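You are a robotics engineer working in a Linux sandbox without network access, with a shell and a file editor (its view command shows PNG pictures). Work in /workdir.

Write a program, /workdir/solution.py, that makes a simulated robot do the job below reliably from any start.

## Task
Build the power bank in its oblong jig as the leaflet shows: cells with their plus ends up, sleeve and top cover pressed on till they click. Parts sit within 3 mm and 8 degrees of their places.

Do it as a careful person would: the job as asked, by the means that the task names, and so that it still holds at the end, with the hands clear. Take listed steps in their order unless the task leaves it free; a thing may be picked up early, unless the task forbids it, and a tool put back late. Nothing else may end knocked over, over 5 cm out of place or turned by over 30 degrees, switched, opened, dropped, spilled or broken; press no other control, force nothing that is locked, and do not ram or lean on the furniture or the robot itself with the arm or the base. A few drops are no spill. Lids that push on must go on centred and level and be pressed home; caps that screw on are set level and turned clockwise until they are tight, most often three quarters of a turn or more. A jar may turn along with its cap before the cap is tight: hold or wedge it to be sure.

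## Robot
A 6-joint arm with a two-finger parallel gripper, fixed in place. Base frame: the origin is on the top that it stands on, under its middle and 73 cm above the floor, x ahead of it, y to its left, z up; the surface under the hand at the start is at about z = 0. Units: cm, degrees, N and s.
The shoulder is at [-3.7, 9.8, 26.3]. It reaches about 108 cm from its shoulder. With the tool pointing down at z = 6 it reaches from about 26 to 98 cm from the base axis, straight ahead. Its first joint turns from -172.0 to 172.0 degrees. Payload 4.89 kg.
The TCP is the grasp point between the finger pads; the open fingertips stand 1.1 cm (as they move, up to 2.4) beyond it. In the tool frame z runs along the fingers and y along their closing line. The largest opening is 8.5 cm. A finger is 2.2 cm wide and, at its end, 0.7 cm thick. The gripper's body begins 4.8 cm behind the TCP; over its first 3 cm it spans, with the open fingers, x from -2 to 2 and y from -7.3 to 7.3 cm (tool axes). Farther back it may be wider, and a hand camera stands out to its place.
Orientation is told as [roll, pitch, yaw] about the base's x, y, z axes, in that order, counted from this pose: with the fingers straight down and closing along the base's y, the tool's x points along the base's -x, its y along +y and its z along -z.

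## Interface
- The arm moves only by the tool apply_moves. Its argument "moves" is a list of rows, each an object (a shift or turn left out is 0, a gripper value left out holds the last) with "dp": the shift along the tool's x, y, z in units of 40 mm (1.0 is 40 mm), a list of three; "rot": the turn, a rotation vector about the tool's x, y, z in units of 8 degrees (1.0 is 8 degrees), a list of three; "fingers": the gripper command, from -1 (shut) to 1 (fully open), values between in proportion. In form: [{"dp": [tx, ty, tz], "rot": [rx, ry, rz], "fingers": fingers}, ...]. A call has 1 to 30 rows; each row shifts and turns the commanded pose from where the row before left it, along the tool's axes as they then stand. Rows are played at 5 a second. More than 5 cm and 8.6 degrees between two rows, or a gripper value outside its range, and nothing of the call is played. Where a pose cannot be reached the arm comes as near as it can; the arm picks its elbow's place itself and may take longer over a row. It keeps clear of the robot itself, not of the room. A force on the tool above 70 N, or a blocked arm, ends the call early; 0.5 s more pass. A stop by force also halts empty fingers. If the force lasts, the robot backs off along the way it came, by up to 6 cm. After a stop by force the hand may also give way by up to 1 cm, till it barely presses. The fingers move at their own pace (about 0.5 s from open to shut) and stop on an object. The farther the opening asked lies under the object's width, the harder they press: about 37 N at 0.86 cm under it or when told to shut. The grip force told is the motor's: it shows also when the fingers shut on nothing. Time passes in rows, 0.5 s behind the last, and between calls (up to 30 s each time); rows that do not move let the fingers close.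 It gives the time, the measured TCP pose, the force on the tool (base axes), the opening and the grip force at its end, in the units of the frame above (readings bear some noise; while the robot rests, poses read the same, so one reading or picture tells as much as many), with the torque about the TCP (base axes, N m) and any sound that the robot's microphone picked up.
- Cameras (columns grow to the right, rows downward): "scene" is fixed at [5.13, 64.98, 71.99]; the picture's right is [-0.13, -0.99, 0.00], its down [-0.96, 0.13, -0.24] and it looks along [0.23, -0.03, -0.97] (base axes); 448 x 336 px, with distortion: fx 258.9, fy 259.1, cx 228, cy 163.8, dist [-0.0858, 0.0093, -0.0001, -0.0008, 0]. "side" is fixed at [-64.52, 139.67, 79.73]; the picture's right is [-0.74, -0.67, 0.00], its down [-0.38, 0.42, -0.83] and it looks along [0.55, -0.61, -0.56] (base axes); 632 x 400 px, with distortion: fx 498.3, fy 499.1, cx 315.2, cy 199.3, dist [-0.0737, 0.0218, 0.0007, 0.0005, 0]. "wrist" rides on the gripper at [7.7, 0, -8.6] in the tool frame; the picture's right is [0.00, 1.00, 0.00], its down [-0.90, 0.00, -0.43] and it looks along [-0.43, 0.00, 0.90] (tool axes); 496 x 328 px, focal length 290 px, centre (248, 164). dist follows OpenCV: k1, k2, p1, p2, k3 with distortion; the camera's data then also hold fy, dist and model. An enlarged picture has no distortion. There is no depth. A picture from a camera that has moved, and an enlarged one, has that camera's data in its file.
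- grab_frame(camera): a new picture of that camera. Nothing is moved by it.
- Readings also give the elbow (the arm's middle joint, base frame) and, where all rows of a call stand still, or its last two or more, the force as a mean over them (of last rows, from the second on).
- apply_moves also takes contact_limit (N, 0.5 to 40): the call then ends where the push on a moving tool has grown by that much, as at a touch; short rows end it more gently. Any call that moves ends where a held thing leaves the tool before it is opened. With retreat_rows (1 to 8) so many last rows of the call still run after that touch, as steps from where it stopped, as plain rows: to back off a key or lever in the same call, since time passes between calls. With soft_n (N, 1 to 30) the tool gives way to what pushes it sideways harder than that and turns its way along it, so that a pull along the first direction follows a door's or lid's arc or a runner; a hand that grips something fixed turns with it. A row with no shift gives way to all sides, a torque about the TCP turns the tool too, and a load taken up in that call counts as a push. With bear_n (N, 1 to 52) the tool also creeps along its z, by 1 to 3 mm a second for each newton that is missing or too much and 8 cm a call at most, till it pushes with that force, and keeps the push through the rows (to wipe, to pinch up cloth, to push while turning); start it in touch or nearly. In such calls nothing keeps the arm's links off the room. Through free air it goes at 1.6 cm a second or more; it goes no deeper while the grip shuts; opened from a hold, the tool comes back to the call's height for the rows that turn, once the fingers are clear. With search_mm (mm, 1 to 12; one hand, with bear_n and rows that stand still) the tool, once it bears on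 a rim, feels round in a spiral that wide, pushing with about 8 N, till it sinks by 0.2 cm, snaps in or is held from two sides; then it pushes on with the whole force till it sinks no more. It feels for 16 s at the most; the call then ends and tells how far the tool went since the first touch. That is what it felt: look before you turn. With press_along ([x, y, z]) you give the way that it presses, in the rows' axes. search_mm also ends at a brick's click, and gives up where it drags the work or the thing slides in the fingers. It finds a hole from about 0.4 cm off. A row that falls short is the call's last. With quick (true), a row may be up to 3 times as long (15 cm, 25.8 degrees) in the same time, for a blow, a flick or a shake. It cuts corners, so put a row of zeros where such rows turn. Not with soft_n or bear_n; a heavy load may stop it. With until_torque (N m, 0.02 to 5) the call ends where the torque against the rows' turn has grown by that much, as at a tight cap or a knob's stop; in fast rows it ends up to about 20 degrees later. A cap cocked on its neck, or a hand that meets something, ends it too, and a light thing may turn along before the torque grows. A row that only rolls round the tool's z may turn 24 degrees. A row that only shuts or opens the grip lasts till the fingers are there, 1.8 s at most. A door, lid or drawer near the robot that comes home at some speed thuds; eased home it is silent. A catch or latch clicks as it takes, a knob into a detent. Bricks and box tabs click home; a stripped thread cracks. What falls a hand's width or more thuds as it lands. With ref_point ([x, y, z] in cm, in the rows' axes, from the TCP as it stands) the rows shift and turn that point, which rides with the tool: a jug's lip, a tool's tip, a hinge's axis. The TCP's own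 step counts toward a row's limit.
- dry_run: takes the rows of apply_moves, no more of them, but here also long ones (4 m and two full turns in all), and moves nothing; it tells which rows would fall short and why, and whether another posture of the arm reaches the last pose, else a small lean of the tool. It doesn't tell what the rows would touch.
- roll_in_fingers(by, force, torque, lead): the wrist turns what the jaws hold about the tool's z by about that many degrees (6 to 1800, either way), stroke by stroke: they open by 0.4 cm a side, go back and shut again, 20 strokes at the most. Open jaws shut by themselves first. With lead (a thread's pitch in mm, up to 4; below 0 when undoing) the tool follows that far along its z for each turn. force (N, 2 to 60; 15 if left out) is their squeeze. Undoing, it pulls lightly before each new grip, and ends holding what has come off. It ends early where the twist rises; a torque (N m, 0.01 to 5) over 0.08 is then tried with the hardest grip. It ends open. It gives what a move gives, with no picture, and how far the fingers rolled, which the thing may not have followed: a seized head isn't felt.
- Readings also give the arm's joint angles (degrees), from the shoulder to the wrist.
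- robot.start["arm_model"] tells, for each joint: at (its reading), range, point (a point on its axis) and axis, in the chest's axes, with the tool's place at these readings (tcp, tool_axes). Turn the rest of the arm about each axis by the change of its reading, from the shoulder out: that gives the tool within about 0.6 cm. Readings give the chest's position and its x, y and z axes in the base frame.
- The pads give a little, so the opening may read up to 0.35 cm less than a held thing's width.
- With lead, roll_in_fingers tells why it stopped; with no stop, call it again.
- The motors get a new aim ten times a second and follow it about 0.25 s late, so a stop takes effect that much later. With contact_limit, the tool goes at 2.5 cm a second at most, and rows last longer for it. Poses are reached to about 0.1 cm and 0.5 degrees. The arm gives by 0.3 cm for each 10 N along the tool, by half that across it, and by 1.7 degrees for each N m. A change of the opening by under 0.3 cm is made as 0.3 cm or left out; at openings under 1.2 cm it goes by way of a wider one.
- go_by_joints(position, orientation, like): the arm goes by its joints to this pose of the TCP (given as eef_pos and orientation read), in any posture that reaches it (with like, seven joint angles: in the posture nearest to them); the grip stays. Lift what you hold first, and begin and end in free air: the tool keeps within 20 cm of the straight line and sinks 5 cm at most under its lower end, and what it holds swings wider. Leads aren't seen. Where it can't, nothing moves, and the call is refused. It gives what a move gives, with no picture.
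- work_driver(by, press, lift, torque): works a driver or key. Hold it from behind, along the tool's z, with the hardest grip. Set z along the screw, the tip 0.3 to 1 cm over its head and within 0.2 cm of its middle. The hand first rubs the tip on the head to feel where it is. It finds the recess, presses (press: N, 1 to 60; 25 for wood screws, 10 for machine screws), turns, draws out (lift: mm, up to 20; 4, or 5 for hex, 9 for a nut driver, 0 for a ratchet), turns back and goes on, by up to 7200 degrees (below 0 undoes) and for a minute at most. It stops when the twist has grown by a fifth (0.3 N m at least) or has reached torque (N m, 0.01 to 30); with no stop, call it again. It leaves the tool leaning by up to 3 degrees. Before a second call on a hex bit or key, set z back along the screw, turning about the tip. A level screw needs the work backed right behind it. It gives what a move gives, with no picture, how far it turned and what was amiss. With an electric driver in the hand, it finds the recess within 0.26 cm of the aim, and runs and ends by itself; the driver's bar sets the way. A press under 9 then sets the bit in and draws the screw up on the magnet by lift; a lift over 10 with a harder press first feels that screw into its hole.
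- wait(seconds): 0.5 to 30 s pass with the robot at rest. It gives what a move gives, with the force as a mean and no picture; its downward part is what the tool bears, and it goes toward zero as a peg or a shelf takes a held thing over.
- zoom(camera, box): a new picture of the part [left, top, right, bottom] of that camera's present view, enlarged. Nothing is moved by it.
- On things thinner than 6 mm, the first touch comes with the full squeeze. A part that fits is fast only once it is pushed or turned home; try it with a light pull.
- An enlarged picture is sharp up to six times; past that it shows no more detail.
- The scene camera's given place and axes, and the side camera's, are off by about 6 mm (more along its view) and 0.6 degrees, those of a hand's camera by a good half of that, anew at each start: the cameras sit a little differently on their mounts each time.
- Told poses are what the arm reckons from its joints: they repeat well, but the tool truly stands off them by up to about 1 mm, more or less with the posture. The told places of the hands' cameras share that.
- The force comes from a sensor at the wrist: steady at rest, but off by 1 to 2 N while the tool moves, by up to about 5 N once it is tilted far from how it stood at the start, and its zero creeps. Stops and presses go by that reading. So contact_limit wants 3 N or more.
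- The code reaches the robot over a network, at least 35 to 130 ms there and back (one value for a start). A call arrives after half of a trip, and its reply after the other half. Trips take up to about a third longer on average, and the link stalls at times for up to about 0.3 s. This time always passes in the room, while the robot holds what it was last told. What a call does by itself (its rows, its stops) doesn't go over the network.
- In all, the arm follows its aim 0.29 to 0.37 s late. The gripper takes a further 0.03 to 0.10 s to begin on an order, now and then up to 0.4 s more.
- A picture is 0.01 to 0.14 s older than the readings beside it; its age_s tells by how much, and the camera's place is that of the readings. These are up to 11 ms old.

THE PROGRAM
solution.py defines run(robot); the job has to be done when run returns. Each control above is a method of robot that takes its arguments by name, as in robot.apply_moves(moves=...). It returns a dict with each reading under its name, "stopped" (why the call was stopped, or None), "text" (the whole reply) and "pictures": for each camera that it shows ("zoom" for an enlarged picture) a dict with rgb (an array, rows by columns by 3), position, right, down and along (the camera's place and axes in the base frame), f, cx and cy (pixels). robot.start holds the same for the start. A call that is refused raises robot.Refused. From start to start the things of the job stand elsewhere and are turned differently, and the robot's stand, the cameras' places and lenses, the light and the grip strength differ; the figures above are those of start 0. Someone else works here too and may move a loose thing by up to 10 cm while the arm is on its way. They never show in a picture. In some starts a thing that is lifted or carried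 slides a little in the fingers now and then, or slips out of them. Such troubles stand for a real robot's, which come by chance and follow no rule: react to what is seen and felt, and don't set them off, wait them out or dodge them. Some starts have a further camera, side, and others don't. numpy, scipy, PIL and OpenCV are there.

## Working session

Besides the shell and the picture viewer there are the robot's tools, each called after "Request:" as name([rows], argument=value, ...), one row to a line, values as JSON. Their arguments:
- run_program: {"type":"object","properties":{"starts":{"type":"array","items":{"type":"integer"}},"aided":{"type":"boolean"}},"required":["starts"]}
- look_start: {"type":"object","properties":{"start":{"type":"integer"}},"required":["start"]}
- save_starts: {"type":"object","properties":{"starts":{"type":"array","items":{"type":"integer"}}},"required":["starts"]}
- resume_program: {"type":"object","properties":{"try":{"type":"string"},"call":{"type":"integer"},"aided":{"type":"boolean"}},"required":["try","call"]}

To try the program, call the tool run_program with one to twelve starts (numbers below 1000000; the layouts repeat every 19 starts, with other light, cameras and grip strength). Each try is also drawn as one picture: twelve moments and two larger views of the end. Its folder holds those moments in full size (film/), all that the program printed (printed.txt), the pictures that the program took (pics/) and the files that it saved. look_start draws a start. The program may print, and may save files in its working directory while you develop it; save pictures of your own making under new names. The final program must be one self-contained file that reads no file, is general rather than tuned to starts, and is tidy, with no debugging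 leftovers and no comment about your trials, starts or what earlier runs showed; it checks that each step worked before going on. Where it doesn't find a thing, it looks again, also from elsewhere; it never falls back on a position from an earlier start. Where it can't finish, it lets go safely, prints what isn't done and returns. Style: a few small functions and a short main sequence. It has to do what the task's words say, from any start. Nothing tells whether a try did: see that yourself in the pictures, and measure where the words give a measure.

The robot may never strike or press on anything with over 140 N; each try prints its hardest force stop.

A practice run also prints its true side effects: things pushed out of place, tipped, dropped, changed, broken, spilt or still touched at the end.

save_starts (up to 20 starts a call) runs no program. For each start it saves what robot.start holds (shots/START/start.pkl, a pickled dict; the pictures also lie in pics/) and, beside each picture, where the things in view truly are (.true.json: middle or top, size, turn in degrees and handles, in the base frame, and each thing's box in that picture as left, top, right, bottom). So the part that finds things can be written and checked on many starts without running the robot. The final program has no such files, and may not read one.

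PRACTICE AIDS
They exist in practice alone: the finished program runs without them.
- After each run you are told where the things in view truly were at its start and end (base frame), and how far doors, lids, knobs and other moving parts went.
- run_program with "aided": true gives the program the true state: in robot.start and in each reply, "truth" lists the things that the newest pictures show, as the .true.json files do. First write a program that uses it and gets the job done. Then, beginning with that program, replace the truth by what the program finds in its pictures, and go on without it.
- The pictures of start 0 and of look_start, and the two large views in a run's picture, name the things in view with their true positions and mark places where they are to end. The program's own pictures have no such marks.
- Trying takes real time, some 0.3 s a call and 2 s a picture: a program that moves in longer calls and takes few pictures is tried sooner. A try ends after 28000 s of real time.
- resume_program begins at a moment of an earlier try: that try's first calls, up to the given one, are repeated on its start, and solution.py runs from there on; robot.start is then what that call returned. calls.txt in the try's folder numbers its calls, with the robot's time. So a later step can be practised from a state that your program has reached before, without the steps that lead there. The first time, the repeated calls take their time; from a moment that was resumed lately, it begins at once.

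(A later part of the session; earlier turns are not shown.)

```bash
cd /workdir && cat src/d_arm.py src/e_bench.py
```

```text
# ------------------------------------------------------------------ the arm

SHOULDER = np.array([6, 0, 26.3])
UPPER_ARM, FOREARM, WRIST_SIDE, WRIST_OUT, HAND = 42.5, 39.2, 13.4, 10.0, 24.2
JOINT_RANGE = np.array([[-103, 112], [-14, 110], [7, 158], [-62, 262], [28, 144], [-173, 173]])
LINK_RADII = (7, 6.5, 6.5, 4.6)
DOWN = pose(pitch=180)
CAMERA = pose((7.7, 0, -8.6), pitch=-25.6) @ pose(yaw=90)
OPEN = 8.5
HOUSING = [box(4, 14.6, -9.5, -4.8), box(8, 8, -14, -7, 3), box(8, 5, -13.5, -7, x=7)]
BODY = skin(HOUSING, 1.5)


def joints(T):
    """The joint angles for a tool pose, elbow up, or None where it is out of reach."""
    wrist = T[:3, 3] - HAND * T[:3, 2] - SHOULDER
    if np.hypot(*wrist[:2]) < 2 * WRIST_SIDE:
        return None
    base = np.arctan2(wrist[1], wrist[0]) - np.arcsin(WRIST_SIDE / np.hypot(*wrist[:2]))
    ahead, left = np.array([[np.cos(base), np.sin(base), 0], [-np.sin(base), np.cos(base), 0]])
    out = np.cross(T[:3, 2], left)
    out /= norm(out) + 1e-12
    r, h = (wrist - WRIST_OUT * out) @ ahead, wrist[2] - WRIST_OUT * out[2]
    bend = np.arccos(np.clip((r * r + h * h - UPPER_ARM ** 2 - FOREARM ** 2) / (2 * UPPER_ARM * FOREARM), -1, 1))
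    lift = np.arctan2(r, h) - np.arctan2(FOREARM * np.sin(bend), UPPER_ARM + FOREARM * np.cos(bend))
    q = np.degrees([base, lift, bend, lift + bend + np.arctan2(out[2], out @ ahead),
                    np.arccos(T[:3, 2] @ left), np.arctan2(T[:3, 1] @ out, -T[:3, 0] @ out)])
    return q if np.all((q > JOINT_RANGE[:, 0]) & (q < JOINT_RANGE[:, 1])) and q[1] + q[2] < 182 else None


def links(q):
    """The tool pose at some joint angles, and the arm's centre line from elbow to gripper."""
    elbow = pose(SHOULDER, q[0], q[1]) @ pose((0, 0, UPPER_ARM), pitch=q[2])
    wrist = elbow @ pose((0, 0, FOREARM), pitch=-q[3])
    T = wrist @ pose((WRIST_OUT, WRIST_SIDE, 0), roll=90 - q[4]) @ DOWN @ pose((0, 0, HAND), q[5])
    return T, np.array([elbow[:3, 3], wrist[:3, 3], apply(wrist, np.array([0, WRIST_SIDE, 0])),
                        apply(T, -HAND * UP), apply(T, -12 * UP)])


def tip(opening):
    """How far the fingertips stand beyond the TCP."""
    return np.sqrt(5.75 ** 2 - (opening / 2 - 0.57) ** 2) - 3.3


def fingers(opening):
    end = tip(opening)
    return [box(2.2, thick, end - back, end - front, y=side * (opening + thick) / 2)
            for side in (-1, 1) for thick, back, front in ((0.75, 1.9, 0), (1.4, 4.5, 1.9))]


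def hand(opening):
    """Solids in the tool frame that enclose the gripper and its camera."""
    end = tip(opening)
    knuckles = [box(3.2, 3.2, -6, end - 4.2, y=side * (opening / 2 + 1.6)) for side in (-1, 1)]
    return fingers(opening) + knuckles + HOUSING


class Arm:
    """Moves the tool; `aim` is the commanded pose, `T` the measured one and `load` the width of what it holds."""

    def __init__(self, robot):
        self.robot, self.snapped, self.load = robot, False, 0
        self.read(robot.start)
        self.aim = self.T

    def read(self, reply):
        roll, pitch, yaw = reply['orientation']
        self.T = pose(reply['eef_pos'], yaw, pitch, roll) @ DOWN
        self.q = np.delete(reply['joint angles'], 2)
        self.opening, self.force, self.text = reply['grip_width'], np.array(reply['ft_force']), reply['text']
        if reply['stopped'] and 'as was asked' not in reply['stopped']: log('   STOPPED', reply['stopped'][:100], self.force)  # dev
        if 'heard' in self.text: log('   heard', self.text.split('heard')[1][:40].strip())  # dev
        self.snapped |= 'snap' in self.text or 'click' in self.text
        if self.opening < self.load - 0.4:
            self.aim, self.load = self.T, 0
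            log('   slipped', show(self.T @ DOWN), self.opening, reply['stopped'])
            raise Trouble('a part has slipped out of the fingers')
        return reply['stopped'] or 'out of reach' in self.text

    def play(self, poses, **options):
        """Goes through poses, one to a row. Tells whether it has got to the last."""
        for first in range(0, len(poses), 30):
            batch = poses[first:first + 30]
            steps = [between(A, B) for A, B in zip([self.aim] + batch, batch)]
            rows = [{'dp': (d[:3] / 4).tolist(), 'rot': (d[3:] / 8).tolist()} for d in steps]
            stopped = self.read(self.robot.apply_moves(moves=rows, **options))
            self.aim = self.T if stopped else batch[-1]
            if stopped:
                log('   stop:', str(stopped)[:150].split('; the commanded')[0], self.text.split('chest axes')[1].split('\n')[1:], show(self.T @ DOWN), self.opening)
                return False
        return True

    def line(self, goal, step=2.0, **options):
        d = between(self.aim, goal)
        count = int(max(norm(d[:3]) / step, norm(d[3:]) / 6)) + 1
        return self.play([self.aim @ twist(d * k / count) for k in range(1, count + 1)], **options)

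    def settle(self, goal):
        """Reaches a pose closely, ending with a step too big for the arm's dead band."""
        for _ in range(2):
            d = between(self.aim, goal)
            count = int(max(norm(d[:3]) / 1.5, norm(d[3:]) / 5)) + 1
            way = [raised(self.aim @ twist(d * k / count), 0.3) @ pose(yaw=1.5) for k in range(1, count + 1)]
            self.play(way + [goal, goal])
            self.aim, miss = self.T, between(goal, self.T)
            if norm(miss[:3]) < 0.05 and norm(miss[3:]) < 0.25:
                return

    def grip(self, opening):
        self.load = 0
        self.read(self.robot.apply_moves(moves=[{'fingers': float(np.clip(2 * opening / OPEN - 1, -1, 1))}]))

    def rest(self):
        self.read(self.robot.wait(seconds=0.5))


def sweep(stops):
    """Joint angles along a way through some postures, near enough together for one row each."""
    way = []
    for a, b in zip(stops, stops[1:]):
        probes = [links(q)[0] for q in np.linspace(a, b, 9)]
        steps = np.array([between(A, B) for A, B in zip(probes, probes[1:])])
        count = int(8 * max(norm(steps[:, :3], axis=1).max() / 3, norm(steps[:, 3:], axis=1).max() / 7,
                            abs(b - a).max() / 64)) + 1
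        way += list(np.linspace(a, b, count + 1)[1:])
    return way


def above(T, height):
    """A posture with the tool at least so high over T, drawn in as far as the reach asks."""
    inward = np.r_[SHOULDER[:2] - T[:2, 3], 0]
    for share in np.r_[0:0.4:0.02, -0.02:-0.4:-0.02]:
        q = joints(pose(share * inward) @ raised(T, max(0, height - T[2, 3])))
        if q is not None:
            return q
    return None


# ------------------------------------------------------------------ moving over the bench and looking at it

class Room:
    """The points that the arm has to keep clear of."""

    def __init__(self, points):
        self.points = np.r_[points, [[0, 0, -99]]]
        self.tree = cKDTree(self.points)

    def gap(self, T, opening, load=None):
        """How far the arm at a tool pose keeps from everything; load is a held part and its pose in the tool."""
        q = joints(T)
        if q is None:
            return -9
        line = links(q)[1]
        spine = np.linspace(line[:-1], line[1:], 8)
        near = apply(inv(T), self.points[self.tree.query_ball_point(apply(T, -3 * UP), 18)])
        gaps = [(np.minimum(self.tree.query(spine)[0], spine[..., 2]) - LINK_RADII).min(),
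                apply(T, BODY)[:, 2].min() - 0.5, distance(hand(opening), near).min(initial=9)]
        if load:
            gaps.append(distance(load.part.solids, apply(inv(load.T), near)).min(initial=9))
        return min(gaps)


class Bench:
    """What is known of the bench. The pose of a held thing is kept in the tool frame."""

    def __init__(self, robot):
        self.robot, self.arm, self.mount = robot, Arm(robot), CAMERA
        self.lens = robot.start['pictures']['wrist']
        self.stack, self.loose, self.held = [], [], None
        self.fixtures = self.furniture = np.zeros((0, 3))
        self.spots, self.doubted, self.tried = [], [], []

    def room(self, *without):
        return Room(np.concatenate([self.furniture] + [t.points() for t in self.stack + self.loose if t not in without]))

    def todo(self):
        return [step for step in LEAFLET if all(thing.step is not step for thing in self.stack)]

    def missing(self):
        """The parts whose whereabouts are not known."""
        parts = [step.part for step in self.todo()]
        for thing in self.loose:
            parts.remove(thing.part)
        return parts

    def seat(self, step):
        """The pose in which a step's part is to end."""
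        jig, base = self.stack[0], next(thing for thing in self.stack if thing.part is step.base)
        yaw = heading(base.T[:3, 0]) + 180 * (base.T[:3, 0] @ jig.T[:3, 0] < 0)
        return pose((*base.T[:2, 3], jig.T[2, 3] + step.z), yaw) @ pose((step.x, step.y, 0))

    def summit(self):
        return max(thing.points()[:, 2].max() for thing in self.stack)

    def on_jig(self, thing):
        return np.all(abs(apply(inv(self.stack[0].T), thing.middle())[:2]) < (4.5, 3.5))

    def screens(self, thing):
        return [(t.part.solids, t.T) for t in self.stack + self.loose
                if t is not thing and norm(t.middle() - thing.middle()) < 14]

    def travel(self, goal):
        """Goes to a tool pose, as high over the bench as the things on the way ask."""
        arm, room = self.arm, self.room()
        ends = [(T[:2, 3], room.gap(T, arm.opening, self.held)) for T in (arm.T, goal)]
        hanging = np.r_[skin(fingers(arm.opening)), self.held.points() if self.held else BODY]
        margin = 5 if self.held and self.held.part is SLEEVE else 2.5

        def pinch(T):
            """How much nearer than the margin the arm comes to anything; infinite where it is too near."""
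            gap, fair = room.gap(T, arm.opening, self.held), min(gap + norm(T[:2, 3] - at) / 4 for at, gap in ends)
            floor = min(8, *(apply(end, hanging)[:, 2].min() + norm((T - end)[:2, 3]) for end in (arm.T, goal)))
            if gap < min(0.5, fair) - 0.2 or apply(T, hanging)[:, 2].min() < floor - 0.5:
                return np.inf
            return max(0, min(margin, fair) - 0.2 - gap)

        best, least = None, np.inf
        for height in (0, 11, 14, 17, 19, 21, 24, 28, 34, 42, 52):
            stops = [arm.q, above(arm.T, height), above(goal, height), joints(goal)]
            if height / 30 < least and all(q is not None for q in stops):
                way = [links(q)[0] for q in sweep(stops)]
                cost = height / 30 + sum(map(pinch, way[1:]))
                if cost < least:
                    best, least = way, cost
        if best is None:
            raise Trouble('there is no free way')
        if least > max(T[2, 3] for T in best) / 30 + 0.3: log('   pinched', least, max(T[2, 3] for T in best))  # dev
        if not arm.play(best + [goal]):
            raise Trouble('the arm was stopped on its way')

    def snap(self, target, size):
        """An enlarged picture of a point and so much round it."""
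        X = apply(inv(self.arm.T @ self.mount), target)
        f, whole = self.lens['f'], np.array(self.lens['rgb'].shape[1::-1])
        half = whole / 2 * np.clip(f * size / X[2] / whole[1], 1 / 6, 1)
        centre = np.clip(X[:2] / X[2] * f + whole / 2, half, whole - half)
        return View(self.zoom(np.r_[centre - half, centre + half]), self)

    def zoom(self, frame):
        return self.robot.zoom(camera='wrist', box=[int(round(side)) for side in frame])['pictures']['zoom']

    def overview(self, T):
        """Goes to a pose and takes the camera's whole view, pieced together at twice the size."""
        self.travel(T)
        self.arm.rest()
        whole = self.robot.grab_frame(camera='wrist')['pictures']['wrist']
        height, width = whole['rgb'].shape[:2]
        rgb = cv2.resize(whole['rgb'], None, fx=2, fy=2).astype(np.float32)
        for x, y in itertools.product((0, width), (0, height)):
            tile, region = self.zoom(np.array([x, y, x + width, y + height]) / 2)['rgb'], rgb[y:y + height, x:x + width]
            tile = tile.astype(np.float32) + 25
            region[:] = tile * cv2.GaussianBlur(region + 25, (0, 0), 6) / cv2.GaussianBlur(tile, (0, 0), 6) - 25
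        return View({**whole, 'rgb': rgb, **{key: 2 * whole[key] for key in ('f', 'cx', 'cy')}}, self)

    def view(self, T, target, size):
        self.travel(T)
        self.arm.rest()
        return self.snap(target, size)

    def two_views(self, thing, margin=1):
        """Pictures of a thing from two sides."""
        room, views, target = self.room(), [], thing.middle()
        screens, options = self.screens(thing), []
        for bearing, slant, way in itertools.product(range(0, 360, 30), (28, 45), (24, 32)):
            T = vantage(target, bearing, slant, way)
            if room.gap(T, self.arm.opening) > 2:
                eye = (T @ CAMERA)[:3, 3]
                covered = [hidden(solids, apply(inv(P), thing.points()[::5]), apply(inv(P), eye)) for solids, P in screens]
                cost = slant + 2 * way + 300 * np.any(covered, axis=0).mean() - 100 * thing.facing(2, eye)
                options.append((bearing, T, cost))
        taken = None
        for _ in range(2):
            if not options:
                raise Trouble(f'the {thing.part.name} cannot be seen from close by')
            taken, T, _ = min(options, key=lambda o: o[2] + 0.3 * abs(joints(o[1]) - self.arm.q).max()
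                              + (0 if taken is None else 100 * abs(np.cos(np.radians(o[0] - taken)))))
            views.append(self.view(T, target, thing.size + margin))
        return views

    def locate(self, thing):
        """Looks at a thing from close by and corrects its pose. Tells whether it is there."""
        views = self.two_views(thing)
        seen = refine(self, thing, views) > SEEN
        if seen:
            right_way_round(thing, views)
        return seen


def refine(bench, thing, views, spread=(0.2, 0.2, 0.2, 2, 2, 2)):
    """Fits a thing to some views; it counts as level unless they show otherwise. Gives the share of edges that show."""
    solids, screens, axes = thing.part.solids, bench.screens(thing), pose(thing.middle())
    narrow, wide = (fit(solids, views, thing.T, np.multiply(scale, spread), screens, axes) for scale in (0.3, 1))
    T, support = wide if wide[1] > narrow[1] + 0.03 else narrow
    if thing.part in ROUND:
        T = pose(T[:3, 3], heading(T[:3, 2]), angle(T[:3, 2], UP))
    level = Thing(thing.part, T).turned(squared(T))
    if norm(between(level, T)[3:]) < 25 / thing.size:
        T, support = fit(solids, views, level, (0.05, 0.05, 0.05, 0, 0, 0.5), screens, axes)
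    note('refine', thing.part, views, thing.T, T, support, screens)
    if support > SEEN:
        thing.T = T
    return support


def search(bench, thing, views):
    """Tries a thing in all attitudes round its middle, the likely ones first, and takes the one that fits best."""
    solids, screens, fits = thing.part.solids, bench.screens(thing), []

    def attempt(guess, spread):
        T, support = fit(solids, views, guess, spread, screens, pose(apply(guess, thing.centre)))
        points = sum(len(visible_edges(view, solids, T, screens)[0]) for view in views)
        fits.append(((support - 0.5) * points * (apply(T, thing.skin)[:, 2].min() > -0.5), support, T))
        fits.sort(key=lambda entry: -entry[0])

    attempt(thing.T, (0.3, 0.3, 0.3, 5, 5, 5))
    for tilt in (0, 90, 180, 30, 150, 60, 120):
        spins = (0,) if thing.part in ROUND or tilt % 180 == 0 else (0, 90) if tilt == 90 else (0, 45, 90, 135)
        for yaw, spin in itertools.product(range(0, 360 if tilt % 90 else 180, 30), spins):
            attempt(thing.turned(pose(yaw=yaw, pitch=tilt) @ pose(yaw=spin)), (0.7, 0.7, 0.5, 10, 10, 10))
        if tilt != 0 and fits[0][1] > 0.8:
            break
    for _, _, T in fits[:3]:
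        for flip in (pose(), pose(yaw=180), pose(pitch=180), pose(roll=180)):
            attempt(Thing(thing.part, T).turned(T @ flip), (0.2, 0.2, 0.2, 3, 3, 3))
    log('  search', thing.part.name, len(fits), [(round(e), round(s, 2), round(angle(T[:3, 2], UP))) for e, s, T in fits[:6]])
    _, support, thing.T = fits[0]
    return support


def vantage(target, bearing, slant, way):
    """The tool pose from which the camera sees a point, clear of the fingers, from so far away."""
    sight = pose(CAMERA[:3, 3], pitch=-17) @ pose(way * UP)
    return pose(target, bearing, -slant) @ DOWN @ inv(sight)


def calibrate(bench, jig):
    """Finds how the camera sits on the hand, and where the jig is, from views all round the jig."""
    screws = np.array([[s.x, s.y, s.high] for s in JIG.solids[3:]])
    room, sightings, facing = bench.room(), [], heading(jig.T[:2, 3] - SHOULDER[:2])
    for turn, slant, way, aside in ((-130, 15, 28, 0), (-90, 45, 30, 9), (-45, 5, 36, -12), (0, 50, 26, 0), (0, 20, 42, 16),
                                    (45, 10, 26, -7), (90, 40, 36, -12), (130, 20, 30, 9)):
        T = vantage(jig.middle(), facing + turn, slant, way) @ pose((0, aside, 0))
        if room.gap(T, OPEN) > 2:
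            view = bench.view(T, jig.middle(), 16)
            seen, support = fit(JIG.solids, [view], jig.T, (0.4, 0.4, 0.3, 0.5, 0.5, 1.5), bench.screens(jig))
            note('calib', JIG, [view], jig.T, seen, support, bench.screens(jig))
            if support > SEEN:
                sightings.append((view, view.project(apply(seen, screws))))
    if len(sightings) < 4:
        raise Trouble('the jig cannot be seen well enough')

    def misses(d):
        X = apply(jig.T @ pose(d[6:9], d[9]), screws)
        return np.concatenate([(v.project(X, v.tool @ CAMERA @ twist(d[:6])) - uv).ravel() * 30 / v.f for v, uv in sightings]
                              + [0.02 * d[:6], 0.5 * X[:1, 2] - 0.55])

    result = least_squares(misses, np.zeros(10), loss='soft_l1', f_scale=0.02)
    d = result.x
    bench.mount, jig.T = CAMERA @ twist(d[:6]), jig.T @ pose(d[6:9], d[9])
    log('calib', d, show(jig.T), 'rms mm', result.fun.std() * 10, len(sightings))
```

```bash
cd /workdir && cat src/f_finding.py
```

```text
# ------------------------------------------------------------------ finding things

class Chart:
    """The edges that some views show, laid out on level planes round a point."""

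    def __init__(self, views, centre, reach, step):
        self.views, self.step, self.layers = [(view, view.clear()) for view in views], step, {}
        self.grid = np.moveaxis(np.mgrid[-reach:reach:step, -reach:reach:step], 0, 2) + centre[:2]

    def layer(self, z):
        """The edge at each place, as the two parts of a complex number with twice its angle."""
        if z not in self.layers:
            X, total, count = np.dstack([self.grid, np.full(self.grid.shape[:2], z)]), 0, 0.3
            for view, clear in self.views:
                uv = view.project(X).astype(np.float32)
                image, valid = view.sample(uv), cv2.remap(clear, uv, None, cv2.INTER_NEAREST)
                edge = ((cv2.Sobel(image, -1, 1, 0) - 1j * cv2.Sobel(image, -1, 0, 1)) ** 2).sum(2)
                total, count = total + valid * edge / (abs(edge) + 0.3), count + valid
            self.layers[z] = [np.pad(part / count, 60).astype(np.float32) for part in (total.real, total.imag)]
        return self.layers[z]

    def match(self, part, attitude, yaws):
        """For each place how well the part's edges fit there, and at which yaw they fit best."""
        eye = apply(inv(attitude), 1000 * UP)
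        X, D = edges(part.solids, eye, 0.6)
        keep = ~hidden(part.solids, X, eye) & (abs(D @ attitude[2, :3]) < 0.5)
        X, D = apply(attitude, X[keep]), D[keep] @ attitude[:3, :3].T
        size, best, best_yaw = len(self.grid), -1, 0
        for yaw in yaws:
            turn, score = np.exp(1j * np.radians(yaw)), np.zeros((size, size), np.float32)
            for at, edge, z in zip(X @ [1, 1j, 0] * turn / self.step, (D @ [1, 1j, 0] * turn) ** 2 / len(X), X[:, 2]):
                row, column = 60 + round(at.real), 60 + round(at.imag)
                for plane, weight in zip(self.layer(round(z * 5) / 5), (edge.real, edge.imag)):
                    cv2.scaleAdd(plane[row:row + size, column:column + size], weight, score, score)
            best, best_yaw = np.maximum(best, score), np.where(score > best, yaw, best_yaw)
        return best, best_yaw

    def candidates(self, part, attitude, yaws, count):
        score, yaw = self.match(part, attitude, yaws)
        tops = np.argwhere((score == cv2.dilate(score, np.ones((9, 9)))) & (score > 0.15))
        tops = sorted(map(tuple, tops), key=lambda at: -score[at])[:count]
        return [(score[at], pose((*self.grid[at], 0), yaw[at]) @ attitude) for at in tops]


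def likeness(thing, views):
    """How near the colour on top of a thing is to that of its part, from 0 to 1."""
    solids, middle = thing.part.solids, thing.middle()
    X = thing.skin[~hidden(solids, thing.skin + 0.05 * thing.T[2, :3], thing.centre + 1000 * thing.T[2, :3])]
    X = apply(thing.T, X[distance(solids, X + 0.05 * thing.T[2, :3]) > 0.03])
    tints = [view.tints(middle + (X - middle) * [0.8, 0.8, 1], []) for view in views]
    tints = [np.median(t, axis=0) for t in tints if len(t) > 0.9 * max(map(len, tints))]
    if not tints:
        return 0
    return np.exp(-norm((np.median(tints, axis=0) - thing.part.tints) / [0.5, 0.5, 0.9], axis=1).min() ** 2)


def find_jig(bench):
    """Rises and looks all round for the jig, from one place after another."""
    bench.arm.grip(0)
    high = above(bench.arm.T, 46)
    bench.travel(links(high)[0])
    for swing, turn in itertools.product((0, -12, 12), (0, -55, -110, -165, 55, 110)):
        view = bench.overview(links(np.r_[high[0] + swing, high[1:5], turn])[0])
        for score, guess in Chart([view], view.T[:3, 3], 75, 0.3).candidates(JIG, np.eye(4), range(0, 180, 5), 2):
            log('scan', swing, turn, score, show(guess))
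            if score > 0.3:
                close = bench.snap(guess[:3, 3], 18)
                T, support = fit(JIG.solids, [close], guess, (0.5, 0.5, 0.5, 0, 0, 3))
                note('jig', JIG, [close], guess, T, support)
                if support > 0.65:
                    return Thing(JIG, T)
    raise Trouble('the jig is not to be seen')


def survey(bench, aside=0):
    """Pairs of views in all directions from high over the jig or beside it: steep ones, and flat ones between."""
    centre = apply(bench.stack[0].T, np.array([aside, 0, 0]))
    facing, pairs = heading(centre - SHOULDER), []
    bench.arm.grip(0)
    for turn, lean in [(-150, 45), *zip(range(-135, 136, 45), itertools.cycle((9, 35))), (150, 45)]:
        T = pose(centre + 68 * UP, facing + turn, -lean) @ DOWN @ pose(HAND * UP)
        postures = [above(T @ pose((0, y, 0)), 0) for y in (-4, 4)]
        if all(q is not None for q in postures):
            pairs.append([bench.overview(links(q)[0]) for q in postures])
    keep(bench, pairs)  # dev
    return pairs


def steep(pairs):
    return [view for pair in pairs for view in pair if view.tool[2, 2] < -0.9]


def stereo(pair):
    """The points on edges that two views from side by side both show."""
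    left, right = pair
    base = right.T[:3, 3] - left.T[:3, 3]
    down = np.cross(left.T[:3, 2], base)
    axes = np.array([u / norm(u) for u in (base, down, np.cross(base, down))])
    row, column = np.mgrid[:left.image.shape[0], -200:left.image.shape[1]]
    rays = np.dstack([column - left.centre[0], row - left.centre[1], np.full(row.shape, left.f)]) @ axes
    uvs = [view.project(view.T[:3, 3] + rays).astype(np.float32) for view in pair]
    images = [np.clip((view.sample(uv) - 3.2) * 100, 0, 255).astype(np.uint8) for view, uv in zip(pair, uvs)]
    matcher = cv2.StereoSGBM_create(16, 192, 5, 400, 2400, 1, 31, 15, 150, 1, cv2.STEREO_SGBM_MODE_SGBM_3WAY)
    shift = matcher.compute(*images) / 16
    there = np.dstack([column + 200 - shift, row]).astype(np.float32)
    uvs[1] = cv2.remap(uvs[1], there, None, cv2.INTER_LINEAR)
    clear = [cv2.remap(view.clear(), uv, None, cv2.INTER_NEAREST) > 0 for view, uv in zip(pair, uvs)]
    a, b = (cv2.Sobel(view.sample(uv), -1, 1, 0) for view, uv in zip(pair, uvs))
    alike = cv2.blur((2 * a * b).sum(2), (9, 9)) > 0.8 * cv2.blur((a * a + b * b).sum(2), (9, 9))
    sure = (shift > 16) & clear[0] & clear[1] & alike & (abs(a).max(2) > 0.25)
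    X = left.T[:3, 3] + rays[sure] * (norm(base) / shift[sure])[:, None]
    return X - np.median(np.r_[0, X[abs(X[:, 2]) < 0.7, 2]]) * UP


def relief(bench, pairs):
    """Points on all that stands on the bench."""
    X = np.concatenate([stereo(pair) for pair in pairs])
    X = X[(X[:, 2] > 0.65) & (norm(X[:, :2] - bench.stack[0].T[:2, 3], axis=1) < 70)]
    X = X[(X[:, 2] < 14) | (norm(X[:, :2] - SHOULDER[:2], axis=1) > 28)]
    cubes, counts = np.unique(np.rint(X / [0.6, 0.6, 0.4]), axis=0, return_counts=True)
    X = cubes[counts > 2] * [0.6, 0.6, 0.4]
    return X[cKDTree(X).query_ball_point(X, 1.2 + X[:, 2] / 6, return_length=True) > 3 + X[:, 2]]


def apart(X, things, gap):
    """Those points that keep a gap from some things."""
    for thing in things:
        X = X[distance(thing.part.solids, apply(inv(thing.T), X)) > gap]
    return X


def map_furniture(bench, X):
    """Notes what stands on the bench beside the fixtures and the known things, as columns of points."""
    X = apart(X, bench.stack + bench.loose, 1.3)
    X = X[np.argsort(-X[:, 2])]
    X = X[np.unique(X[:, :2], axis=0, return_index=True)[1]]
    bench.furniture = np.concatenate([bench.fixtures] + [X[X[:, 2] > down] - down * UP for down in np.arange(0, 60, 1.5)])


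def kinds(parts):
    return {part.name: part for part in parts}.values()


def attitudes(part):
    """The ways in which a part may lie, each with the yaws that look different."""
    thing = Thing(part, np.eye(4))
    yield np.eye(4), [0] if part in ROUND else range(0, 180, 5)
    if part in (PLATE, BOARD):
        yield pose(UP), range(0, 180, 5)
    if part is SLEEVE:
        yield thing.resting(pose(roll=90)), range(0, 180, 5)


def take_stock(bench, pairs):
    """Looks for the missing parts in the ways in which parts are laid out."""
    views = steep(pairs)
    chart, found = Chart(views, bench.stack[0].T[:3, 3], 52, 0.2), []
    for part in kinds(bench.missing()):
        for attitude, yaws in attitudes(part):
            for score, T in chart.candidates(part, attitude, yaws, 20):
                thing = Thing(part, T)
                doubts = sum(t.part is part and norm(t.middle() - thing.middle()) < 1.5 for t in bench.doubted)
                if len(apart(T[None, :3, 3] + UP / 2, bench.stack, 0.3)):
                    found.append((score * likeness(thing, views) * 0.7 ** doubts, thing))
    known = len(bench.loose)
    for score, thing in sorted(found, key=lambda entry: -entry[0]):
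        alone = all(norm((thing.middle() - t.middle())[:2]) > 1.5 for t in bench.stack + bench.loose)
        DEV['stock'].append((score, thing.part.name, thing.T, alone, thing.part in bench.missing()))  # dev
        if score > 0.2 and thing.part in bench.missing() and alone:
            bench.loose.append(thing)
            log('  found', thing.part.name, score, show(thing.T))
    for thing in bench.loose[known:]:
        refine(bench, thing, views, (0.3, 0.3, 0.3, 5, 5, 3))
        bench.fixtures = apart(bench.fixtures, [thing], 1.3)


def novelties(bench, X, trace):
    """The middles of clumps of points that belong to nothing known; big ones near a trace come first."""
    X = X[(X[:, 2] < 20) & (abs(norm(X[:, :2] - SHOULDER[:2], axis=1) - 68) < 40)]
    X = apart(X, bench.stack + bench.loose, 0.6)
    X = X[cKDTree(bench.fixtures).query(X)[0] > 1 + X[:, 2] / 20]
    labels = fclusterdata(X, 2.5, 'distance') if len(X) > 1 else np.zeros(len(X), int)
    clumps = [X[labels == label] for label in set(labels) if sum(labels == label) > 3]
    clumps.sort(key=lambda clump: (15 + norm((clump.mean(0) - trace)[:2])) ** 2 / len(clump))
    log('  clumps', [(len(c), c.mean(0).round(1).tolist()) for c in clumps[:6]])
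    return [clump.mean(0) for clump in clumps[:4]]


def admit(bench, thing, views):
    """Counts a thing to the loose ones if close views show its edges and its colour.

    The bar is higher for the cover, since the bare sleeve has the same outline."""
    score = refine(bench, thing, views) * likeness(thing, views) ** 0.5
    log('  admit', thing.part.name, score, show(thing.T))
    if score > (0.8 if thing.part is COVER else 0.68):
        right_way_round(thing, views)
        bench.loose.append(thing)


def look_in_seat(bench):
    """Looks whether the next part, if it is missing, has fallen into its place."""
    step = bench.todo()[0]
    if step.part in bench.missing():
        thing = Thing(step.part, bench.seat(step))
        admit(bench, thing, bench.two_views(thing))


def find_strays(bench, middles, views):
    """Looks whether missing parts lie, in any way, round some points: first from afar, then from close by."""
    guesses = []
    for middle, part in itertools.product(middles, kinds(bench.missing())):
        near = sorted(views, key=lambda view: angle(middle - view.T[:3, 3], view.T[:3, 2] - 0.2 * view.T[:3, 1]))[:4]
        thing = Thing(part, pose(middle - Thing(part, pose()).centre))
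        guesses.append((search(bench, thing, near) * likeness(thing, near) ** 0.5, thing))
        log('  stray', thing.part.name, guesses[-1][0], show(thing.T))
        if guesses[-1][0] > 0.8 and len(bench.missing()) == 1:
            break
    for score, thing in sorted(guesses, key=lambda entry: -entry[0]):
        alone = all(norm(thing.middle() - t.middle()) > 1.2 for t in bench.loose)
        if score > 0.4 and thing.part in bench.missing() and alone:
            with suppress(Trouble):
                close = bench.two_views(thing, 3)
                search(bench, thing, close)
                admit(bench, thing, close)


def look_again(bench, aside):
    """Surveys the bench anew, and finds the parts that are no longer where they were."""
    trace, pairs = bench.arm.T[:3, 3], survey(bench, aside)
    views, X = [view for pair in pairs for view in pair], relief(bench, pairs)
    bench.loose = [thing for thing in bench.loose if refine(bench, thing, steep(pairs)) > SEEN]
    log('missing', [part.name for part in bench.missing()])
    map_furniture(bench, X)
    look_in_seat(bench)
    find_strays(bench, novelties(bench, X, trace), views)
    take_stock(bench, pairs)
    map_furniture(bench, X)


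def face_leaflet(bench):
    """Turns the jig's pose so that its y points to the leaflet, and fences off the back, where walls and signs may be."""
    jig, tall = bench.stack[0], bench.furniture[bench.furniture[:, 2] > 14]
    if not len(tall):
        raise Trouble('the leaflet is not to be seen')
    if np.median(apply(inv(jig.T), tall)[:, 1]) < 0:
        jig.T = jig.T @ pose(yaw=180)
    back = np.percentile(apply(inv(jig.T), tall)[:, 1], 90) + 2
    fence = [lattice([x], [back - np.clip(abs(x) - 30, 0, 13)], range(0, 80, 2)) for x in range(-80, 80, 2)]
    bench.fixtures = apply(jig.T, np.concatenate(fence))
    bench.furniture = np.r_[bench.furniture, bench.fixtures]


def get_to_know(bench):
    """Finds the jig, the parts and the free places between them."""
    jig = find_jig(bench)
    bench.stack.append(jig)
    pairs = survey(bench)
    map_furniture(bench, relief(bench, pairs))
    face_leaflet(bench)
    calibrate(bench, jig)
    take_stock(bench, pairs)
    map_furniture(bench, relief(bench, pairs))
    bench.fixtures = np.concatenate([bench.furniture] + [apply(t.T, skin([REST])) for t in bench.loose if t.part is PLATE])
    corners = np.concatenate([jig.points()] + [thing.middle()[None] for thing in bench.loose])
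    sides = ConvexHull(corners[:, :2]).equations
    grid = apply(jig.T, lattice(range(-40, 41, 2), range(-24, 25, 2), [0])) * [1, 1, 0]
    bench.spots = [at for at in grid if (sides @ [*at[:2], 1]).max() < -1 and 40 < norm((at - SHOULDER)[:2]) < 85]
```

```bash
cd /workdir && cat src/g_handling.py src/h_main.py dev/chaos.py dev/devlog.py tools/build.py
```

```text
# ------------------------------------------------------------------ handling

Grasp = namedtuple('Grasp', 'width T cost')
LEEWAY = 0.9
LEANS = range(-60, 61, 5)


def grasps(thing, leans):
    """Ways to grip a thing as it lies, with the tool's pose in the thing's own frame."""
    floor = thing.points()[:, 2].min() + 0.08
    for rank, grip in enumerate(thing.part.grips):
        for yaw, over in itertools.product(grip.yaws, (0, 90, 180, 270)):
            frame = pose(grip.height * UP, yaw, over)
            if over:
                frame = pose(max(grip.height, 1.45 * (thing.part in ROUND)) * UP, yaw, over) @ pose(-0.6 * UP)
            _, askew, upright, height = (thing.T @ frame)[2]
            rise = max(0, 0.05 + abs(askew) * (grip.width / 2 + 1.2) - height)
            if upright > 0.7 and abs(askew) < 0.6 and rise < 0.4:
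                frame = frame @ pose(rise * UP)
                for lean in leans:
                    slope, _, _, height = (thing.T @ frame @ pose(pitch=lean) @ DOWN)[2]
                    aside = np.sign(slope) * np.clip(1.1 - max(0, height - floor) / (abs(slope) + 1e-6), 0, 1.1)
                    T = frame @ pose(pitch=lean) @ DOWN @ pose((aside * (abs(slope) > 0.1), 0, -tip(grip.width)))
                    yield Grasp(grip.width, T, 0.5 * rank + abs(lean) / 20)


def ease(room, T, width):
    """The cost of bringing the open hand to a pose along its fingers; infinite where it is not free."""
    corners = apply(T, np.array([[x, y * width / 2, tip(width)] for x in (-1.1, 1.1) for y in (-1, 1)]))
    gap = 1.5 if T[2, 2] < -0.2 and corners[:, 2].min() > -0.3 else 0
    for back in (0, 2, 4.5):
        gap = gap and min(gap, room.gap(T @ pose(-back * UP), min(OPEN, width + LEEWAY)))
        if gap < 0.04:
            return np.inf
    return abs(joints(T)[5]) / 400 + 4 * abs(T[2, 1]) + 8 * max(0, T[2, 2] + 0.42) - gap


def plan(bench, room, thing, goals, leans):
    """The easiest grasp that can take a thing to one of some poses, with that pose, or None."""
    picks = []
    for grasp in grasps(thing, leans):
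        T = thing.T @ grasp.T
        tries = sum(norm(between(T, tried) / [1.5, 1.5, 1.5, 20, 20, 20]) < 1 for tried in bench.tried)
        if tries < 3:
            picks.append((grasp.cost + 3 * tries + ease(room, T, grasp.width), grasp))
    best, least, cheapest = None, np.inf, sorted(goals, key=lambda entry: entry[0])
    for cost, grasp in sorted(picks, key=lambda entry: entry[0]):
        for extra, goal in cheapest:
            if cost + extra - 1.3 < least:
                total = cost + extra + ease(room, goal @ grasp.T, grasp.width)
                if total < least:
                    best, least = (grasp, goal), total
    return best


def pick(bench, thing, grasp):
    """Grips a thing, after a last look at it, and lifts it."""
    arm = bench.arm
    log('pick', thing.part.name, show(thing.T @ grasp.T @ DOWN), grasp.width)
    bench.tried.append(thing.T @ grasp.T)
    arm.grip(grasp.width + LEEWAY)
    bench.travel(thing.T @ grasp.T @ pose(-4.5 * UP))
    arm.settle(thing.T @ grasp.T @ pose(-3.5 * UP))
    view = bench.snap(thing.middle(), thing.size)
    T, support = fit(thing.part.solids, [view], thing.T, (0.1, 0.1, 0, 0, 0, 1), bench.screens(thing), pose(thing.middle()))
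    note('pre', thing.part, [view], thing.T, T, support, bench.screens(thing))
    if support < SEEN or norm(between(thing.T, T)[:3]) > 0.3:
        raise Trouble(f'the {thing.part.name} is no longer where it was')
    if not arm.line(thing.T @ grasp.T, contact_limit=6):
        raise Trouble(f'the fingers met something on their way to the {thing.part.name}')
    arm.grip(grasp.width - 0.6 if thing.part is PLATE else 0)
    log('  grip', arm.opening, grasp.width, arm.force)
    if abs(arm.opening - grasp.width) > 0.3:
        raise Trouble(f'the {thing.part.name} is not between the fingers')
    bench.loose.remove(thing)
    lift = 2 + (max(0, bench.summit() - thing.points()[:, 2].min()) if bench.on_jig(thing) else 0)
    bench.held, arm.load, thing.T = thing, arm.opening, inv(arm.T) @ thing.T
    if not arm.line(raised(arm.aim, lift)):
        raise Trouble(f'the {thing.part.name} did not come up')


def check_hold(bench):
    """Sees how the held thing sits in the fingers. Tells whether it has stayed about as it was."""
    arm, thing = bench.arm, bench.held
    arm.rest()
    solids, views = thing.part.solids, [bench.snap(apply(arm.T, thing.middle()), thing.size + 1)]
    fits = [fit(solids, views, arm.T @ thing.T, (0.1, 0.05, 0.1, 0.5, 1.5, 0.5), axes=arm.T)]
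    for slide, turn in itertools.product((0, 0.7, 2), (0, -15, 15, -30, 30)) if fits[0][1] < 0.8 else ():
        guess = arm.T @ pose(slide * UP, pitch=turn) @ thing.T
        T, support = fit(solids, views, guess, (0.3, 0.05, 0.4, 0.5, 6, 1), axes=arm.T)
        fits.append((T, support - 0.15))
    T, support = max(fits, key=lambda entry: entry[1])
    note('hand', thing.part, views, arm.T @ thing.T, T, support)
    log('  in hand', between(arm.T, T @ inv(thing.T)), support, arm.opening)
    if support < 0.5:
        raise Trouble(f'the {thing.part.name} has slid in the fingers')
    moved, thing.T = between(arm.T @ thing.T, T), inv(arm.T) @ T
    return norm(moved[:3]) < 0.6 and norm(moved[3:]) < 4


def let_go(bench):
    """Opens the hand and draws it back. Gives the thing that it held."""
    arm, thing = bench.arm, bench.held
    arm.grip(arm.opening + LEEWAY)
    if thing:
        thing.T, bench.held = arm.T @ thing.T, None
        bench.loose.append(thing)
    back = arm.aim @ pose(-4.5 * UP)
    for _ in range(3):
        if arm.line(back):
            break
    return thing


def bring(bench, goal, height):
    """Brings the held thing so high over a pose."""
    for _ in range(3):
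        bench.travel(raised(goal, height) @ inv(bench.held.T))
        if check_hold(bench):
            return
    raise Trouble(f'the {bench.held.part.name} keeps sliding in the fingers')


def lower(bench, goal, height, force):
    """Lowers the held thing from a height until it touches. Tells how far over a pose it has stopped."""
    arm, thing = bench.arm, bench.held
    arm.settle(raised(goal, height) @ inv(thing.T))
    arm.line(raised(goal, -0.5 if force else 0) @ inv(thing.T), step=0.3, contact_limit=force or 6)
    log('  PUT', thing.part.name, between(goal, arm.T @ thing.T), arm.force, arm.snapped)
    return (arm.T @ thing.T)[2, 3] - goal[2, 3]


def press(bench):
    """Pushes the held thing down until it clicks."""
    arm = bench.arm
    arm.rest()
    start = arm.force[2]
    for _ in range(25):
        if arm.snapped or arm.force[2] - start > 40 or not arm.play([raised(arm.aim, -0.15)]):
            break
        log('  press', (arm.T @ bench.held.T)[2, 3], arm.force, arm.snapped)
    arm.line(raised(arm.aim, arm.T[2, 3] - arm.aim[2, 3]))
    return arm.snapped


def free_places(bench, thing, attitude):
    """Poses on the free spots for a thing in some attitude, with costs. Lying, it is best put with its top to the arm."""
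    tree, T = bench.room(thing).tree, thing.resting(attitude)
    radius, spots = norm(apply(T, thing.skin)[:, :2], axis=1).max(), []
    for at in bench.spots:
        gap = tree.query(at + UP)[0] - radius
        if gap > 0.8 and norm((at - bench.stack[0].middle())[:2]) > 13:
            spots.append((norm(at - thing.middle()) / 50 - min(gap, 8) / 4, at))
    spots.sort(key=lambda spot: spot[0])
    places = [(cost, pose(at, yaw) @ T) for cost, at in spots[:24:2] for yaw in range(0, 360, 30)]
    return [(cost + P[:2, 2] @ (P[:3, 3] - SHOULDER)[:2] / 20, P) for cost, P in places]


def rearrange(bench, thing):
    """Moves a thing to a free spot, upright or else as far turned up as can be. Tells whether there is a way.

    A flat thing that is set down on its edge at a slant comes to rest upright."""
    flat = thing.part not in ROUND + (SLEEVE,)
    tilts = [tilt for tilt in ((25, 50, 70, 90) if flat else (90,)) if tilt < angle(thing.T[:3, 2], UP) - 25]
    slants = [[pose(pitch=tilt) @ pose(yaw=yaw) for yaw in range(0, 360, 90)] for tilt in tilts]
    for choices in [[np.eye(4)], *slants, [squared(thing.T)]]:
        places = [place for attitude in choices for place in free_places(bench, thing, attitude)]
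        found = plan(bench, bench.room(thing), thing, places, LEANS)
        if found:
            log('rearrange', thing.part.name, show(found[1]), show(found[1] @ found[0].T @ DOWN))
            pick(bench, thing, found[0])
            bring(bench, found[1], 2.5)
            lower(bench, found[1], 1, 4)
            let_go(bench)
            return True
    return False


def make_way(bench, thing):
    """Moves a neighbour that keeps the hand from a thing. Tells whether there is one."""
    near = sorted((t for t in bench.loose if t is not thing), key=lambda t: norm(t.middle() - thing.middle()))[:3]
    for count in range(1, len(near) + 1):
        if plan(bench, bench.room(thing, *near[:count]), thing, [(0, thing.T)], LEANS):
            return any(bench.locate(t) and rearrange(bench, t) for t in near[count - 1::-1])
    return False


def drag(bench, thing):
    """Draws a thing that cannot be gripped into the open, under the shut fingertips. Tells whether there is a way."""
    arm, room, X = bench.arm, bench.room(thing), thing.points()
    top, facing = np.r_[thing.middle()[:2], X[:, 2].max()], heading(thing.middle() - SHOULDER)
    touches = [pose(top, facing + turn, -lean) @ pose((1.1, 0, tip(0)), flip) @ DOWN for turn, lean, flip
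               in itertools.product(range(-60, 61, 10), range(10, 61, 5), (0, 180))]
    T = min(touches, key=lambda T: ease(room, T, 0) + T[2, 2])
    shifts = [apply(pose(yaw=course), np.array([way, 0, 0])) for course in range(0, 360, 15) for way in (5, 9)]
    shifts = [shift for shift in shifts if all(room.gap(pose(k * shift) @ T, 0) > 0.5
              and room.tree.query(X + k * shift)[0].min() > 0.6 for k in (0.3, 0.6, 1))]
    if ease(room, T, 0) == np.inf or not shifts:
        return False
    shift = min(shifts, key=lambda s: norm((top + s - SHOULDER)[:2]) - min(room.tree.query(top + s)[0], 12))
    log('drag', thing.part.name, show(T @ DOWN), shift)
    arm.grip(0)
    bench.travel(T @ pose(-3 * UP))
    arm.line(T @ pose(-0.8 * UP))
    arm.line(raised(arm.aim, -1.5), step=0.3, contact_limit=5)
    log('  touch', between(T, arm.T), arm.force)
    arm.line(raised(arm.aim, -0.2))
    log('  bear', between(T, arm.T), arm.force)
    arm.line(pose(shift) @ arm.aim, step=0.5)
    log('  dragged', show(arm.T @ DOWN), arm.force)
    arm.line(raised(arm.aim, 2))
    thing.T = pose(shift) @ thing.T
    return True


# ------------------------------------------------------------------ the job

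def seats(bench, step):
    """Poses in which the part may be let go, with their costs. Between its neighbours a cell slides home by itself."""
    drops = {CELL.name: (0, 1.25), PLATE.name: (0, 0.35)}.get(step.part.name, (0,))
    return [(drop, raised(bench.seat(step), drop) @ pose(yaw=yaw)) for drop in drops for yaw in step.yaws]


def check_caps(bench):
    """Makes sure that the lens and the push cap are still on their stems."""
    views = bench.two_views(next(thing for thing in bench.stack if thing.part is BOARD))
    for thing in [thing for thing in bench.stack if thing.part in (LENS, PUSHER)]:
        if refine(bench, thing, views) < SEEN or norm((thing.T - bench.seat(thing.step))[:3, 3]) > 0.4:
            bench.stack.remove(thing)
            raise Trouble(f'the {thing.part.name} has come off')


def fetch(bench, step):
    """Takes up a step's part, first moving it or its neighbours if need be. Gives the pose to bring it to."""
    goals = seats(bench, step)
    for _ in range(7):
        things = [thing for thing in bench.loose if thing.part is step.part]
        if not things:
            raise Trouble(f'the {step.part.name} is not to be seen')
        things.sort(key=lambda thing: norm(thing.middle() - bench.stack[0].middle()))
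        thing = next((t for t in things if bench.on_jig(t) or plan(bench, bench.room(t), t, goals[::3], (0,))), things[0])
        if step.part in CLICKING and not bench.on_jig(thing):
            check_caps(bench)
        if not bench.locate(thing):
            bench.loose.remove(thing)
            bench.doubted.append(thing)
            raise Trouble(f'the {step.part.name} is no longer where it was')
        for leans in [(0,)] if step.part in CLICKING else [(0,), range(-15, 16, 5)]:
            found = plan(bench, bench.room(thing), thing, goals, leans)
            if found:
                pick(bench, thing, found[0])
                return found[1]
        if not (rearrange(bench, thing) or make_way(bench, thing) or drag(bench, thing)):
            raise Trouble(f'the {step.part.name} cannot be gripped')
    raise Trouble(f'the {step.part.name} cannot be brought to its place')


def put_in(bench, step, goal):
    """Lowers the held part into its place, presses it on if it has to click, and lets go."""
    arm, dropping = bench.arm, goal[2, 3] > bench.seat(step)[2, 3] + 0.1
    height = bench.summit() + 0.5 - goal[2, 3]
    for _ in range(3):
        bring(bench, goal, height + 1.5)
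        short = height - 0.3
        for _ in range(2):
            short = lower(bench, goal, short + 0.3, 0 if dropping else 4 if step.part in ROUND else 6)
            if (short < 0.4 and press(bench)) if step.part in CLICKING else short < 0.3:
                thing = let_go(bench)
                thing.T = raised(thing.T, bench.seat(step)[2, 3] - thing.T[2, 3])
                return
        arm.line(raised(arm.aim, height + 1.5 - short), step=1)
    raise Trouble(f'the {step.part.name} does not go in')


def check_seat(bench, step):
    """Looks whether the step's part sits in its place, and if so counts it to the stack."""
    place = bench.seat(step)
    thing = next((t for t in bench.loose if t.part is step.part and norm((t.T - place)[:3, 3]) < 1), None)
    if thing is None:
        return False
    seen = bench.locate(thing)
    miss = min((between(place @ pose(yaw=yaw), thing.T) for yaw in step.yaws), key=norm)
    log('PLACED', step.part.name, seen, miss, show(inv(bench.stack[0].T) @ thing.T))
    fits = seen and norm(miss[:2]) < 0.35 and abs(miss[2]) < 0.25 and norm(miss[3:5]) < 6 and abs(miss[5]) < 8
    done = bench.arm.snapped if step.part in CLICKING else fits
    if done:
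        bench.loose.remove(thing)
        bench.stack.append(thing)
        thing.step, bench.tried, bench.arm.snapped = step, [], False
    return done


def free_hand(bench):
    """Puts down what the hand still holds, on a free spot if it can, and draws the hand back."""
    arm, thing, room = bench.arm, bench.held, bench.room()
    with suppress(Trouble):
        arm.rest()
    if arm.load:
        places = free_places(bench, thing, squared(arm.T @ thing.T))
        places.sort(key=lambda place: place[0] + ease(room, place[1] @ inv(thing.T), arm.load))
        for _, goal in places[:1]:
            with suppress(Trouble):
                bench.travel(raised(goal, 4) @ inv(thing.T))
    if arm.load:
        with suppress(Trouble):
            arm.line(raised(arm.aim, -0.5 - apply(arm.T, thing.points())[:, 2].min()), step=0.3, contact_limit=4)
    if not arm.load:
        bench.held = None
    if arm.T[2, 3] < 20 or arm.load:
        let_go(bench)


def install(bench, step):
    if not check_seat(bench, step):
        put_in(bench, step, fetch(bench, step))
        if not check_seat(bench, step):
            raise Trouble(f'the {step.part.name} does not sit in its place')


def build(bench):
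    """Builds in part after part. After any trouble it looks over the whole bench again, from one place after another."""
    setbacks, places, astray = Counter(), itertools.cycle((0, 0, 10, -10)), False
    while bench.todo():
        step = bench.todo()[0]
        try:
            if astray:
                look_again(bench, next(places))
            install(bench, step)
            astray = False
        except (Trouble, bench.robot.Refused) as trouble:
            log('TROUBLE', trouble)
            free_hand(bench)
            setbacks[LEAFLET.index(step)] += 1
            astray = True
            if max(setbacks.values()) > 12:
                raise trouble


def run(robot):
    bench = Bench(robot)
    try:
        get_to_know(bench)
        build(bench)
        bench.travel(links(above(bench.arm.T, 35))[0])
        print('The power bank is built.')
    except (Trouble, robot.Refused) as trouble:
        print(f'Stopped because {trouble}. Not built in: {", ".join(step.part.name for step in bench.todo())}.')
CHAOS = dict(rng=None, victims=None, pool=[0, 1, 4, 8, 9, 10, 11, 12, 13, 14], count=4, tilts=(0, 100, 100))
_put_in = put_in
def put_in(bench, step, goal):
    if CHAOS['rng'] is None:
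        CHAOS['rng'] = np.random.default_rng(int(abs(bench.lens['position'][0] * 1000 + bench.lens['rgb'].sum())))
        CHAOS['victims'] = list(CHAOS['rng'].choice(CHAOS['pool'], CHAOS['count'], replace=False)); log('CHAOS victims', CHAOS['victims'])
    rng, arm, k = CHAOS['rng'], bench.arm, LEAFLET.index(step)
    if k in CHAOS['victims']:
        CHAOS['victims'].remove(k); room = bench.room(); tilt = rng.choice(CHAOS['tilts'])
        for n in range(300):
            at = arm.T[:3, 3] + (goal[:3, 3] - arm.T[:3, 3]) * rng.uniform(0.1, 1.2); at[2] = rng.uniform(10, 15) + n / 50
            T = pose(at, heading(at - SHOULDER) + 180 + rng.uniform(-30, 30), tilt) @ DOWN if tilt else pose(at - arm.T[:3, 3]) @ arm.T
            if room.gap(T, arm.opening, bench.held) > 2.5:
                try: bench.travel(T)
                except Trouble as e:
                    if 'free way' in str(e): continue
                    raise
                break
        log('CHAOS drop', step.part.name, tilt, at)
        arm.grip(min(OPEN, arm.opening + 3)); arm.rest(); arm.grip(0)
        raise Trouble('chaos')
    return _put_in(bench, step, goal)
_look_again = look_again
def look_again(bench, aside):
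    _look_again(bench, aside)
    for t in bench.robot.grab_frame(camera='scene').get('truth') or []:
        if isinstance(t, dict) and t.get('tilt', 0) > 5: log('   truth', t['name'], t['centre'], t['tilt'])
import pickle, time, warnings, resource
warnings.filterwarnings('ignore', 'Gimbal')
DEV = dict(surveys=[], stock=[], n=0, fits=[], robot=None, t0=time.time())
def log(*a):
    print('[%5.0f]' % (time.time() - DEV['t0']), *[np.round(np.asarray(x, float), 2).tolist() if isinstance(x, (np.ndarray, float, np.floating)) else x for x in a], file=open('log.txt', 'a'), flush=True)
def show(T):
    return np.r_[T[:3, 3], Rotation.from_matrix(T[:3, :3]).as_euler('xyz', degrees=True)[::-1]]
def overlay(view, solids, T, screens=()):
    im = (255 * (view.rgb[:, :, ::-1] / 255.) ** .75).astype(np.uint8).copy()
    X, D = visible_edges(view, solids, T, list(screens))
    if len(X):
        off, w = peaks(probe(view, X, D, lambda d: T @ twist(d), np.zeros(6), 6)[0], 1.2)
        for p, o, ww in zip(view.project(apply(T, X)), off, w):
            cv2.circle(im, tuple(np.rint(p * 16).astype(int).tolist()), 14, (0, 255, 0) if ww > 0 and abs(o) < 1.5 else (0, 0, 255), -1, cv2.LINE_AA, 4)
    return im
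def note(tag, part, views, guess, T, support, screens=()):
    DEV['n'] += 1
    log('fit%03d' % DEV['n'], tag, part.name, show(T), 'sup', support, 'd', between(guess, T))
    if views[0].rgb.shape[1] > 600: return
    ims = [overlay(v, part.solids, T, screens) for v in views[:4]]
    ims = [cv2.resize(i, (496, 328)) for i in ims]
    cv2.imwrite('fit%03d_%s_%s.jpg' % (DEV['n'], tag, part.name.split()[-1]), np.hstack(ims), [cv2.IMWRITE_JPEG_QUALITY, 88])
    save('fits.pkl', dict(n=DEV['n'], tag=tag, part=part.name, guess=guess, T=T, support=support, screens=[([tuple(s) for s in S], P) for S, P in screens],
                            views=[pack(v) for v in views if v.rgb.shape[1] < 600]))
def pack(v):
    return dict(rgb=v.rgb, tool=v.tool, T=v.T, f=v.f, centre=v.centre, opening=v.opening, given=v.given)
def keep(bench, pairs):
    log('peak MB', resource.getrusage(0).ru_maxrss // 1024)
    save('surveys.pkl', dict(pairs=[[pack(v) for v in pair] for pair in pairs], fixtures=bench.fixtures.astype(np.float32), spots=bench.spots, mount=bench.mount,
        stack=[(t.part.name, t.T) for t in bench.stack], loose=[(t.part.name, t.T) for t in bench.loose]))
def save(name, entry):
    with open(name, 'ab') as f: pickle.dump(entry, f)
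import sys, glob, re
mode = sys.argv[1] if len(sys.argv) > 1 else 'dev'
extra = sys.argv[2:]
files = sorted(glob.glob('/workdir/src/*.py'))
text = ''.join(open(f).read() for f in files)
if mode == 'final':
    text = ''.join(l for l in text.splitlines(True) if not re.match(r'\s*(log|note|dump)\(', l) and not l.rstrip().endswith('# dev'))
    text = text.rstrip() + '\n'
else:
    text += '\n\n' + open('/workdir/dev/devlog.py').read() + ''.join(open(f).read() for f in extra)
open('/workdir/solution.py' if mode != 'lib' else '/workdir/dev/lib.py', 'w').write(text)
print(mode, len(text.splitlines()), 'lines')
```

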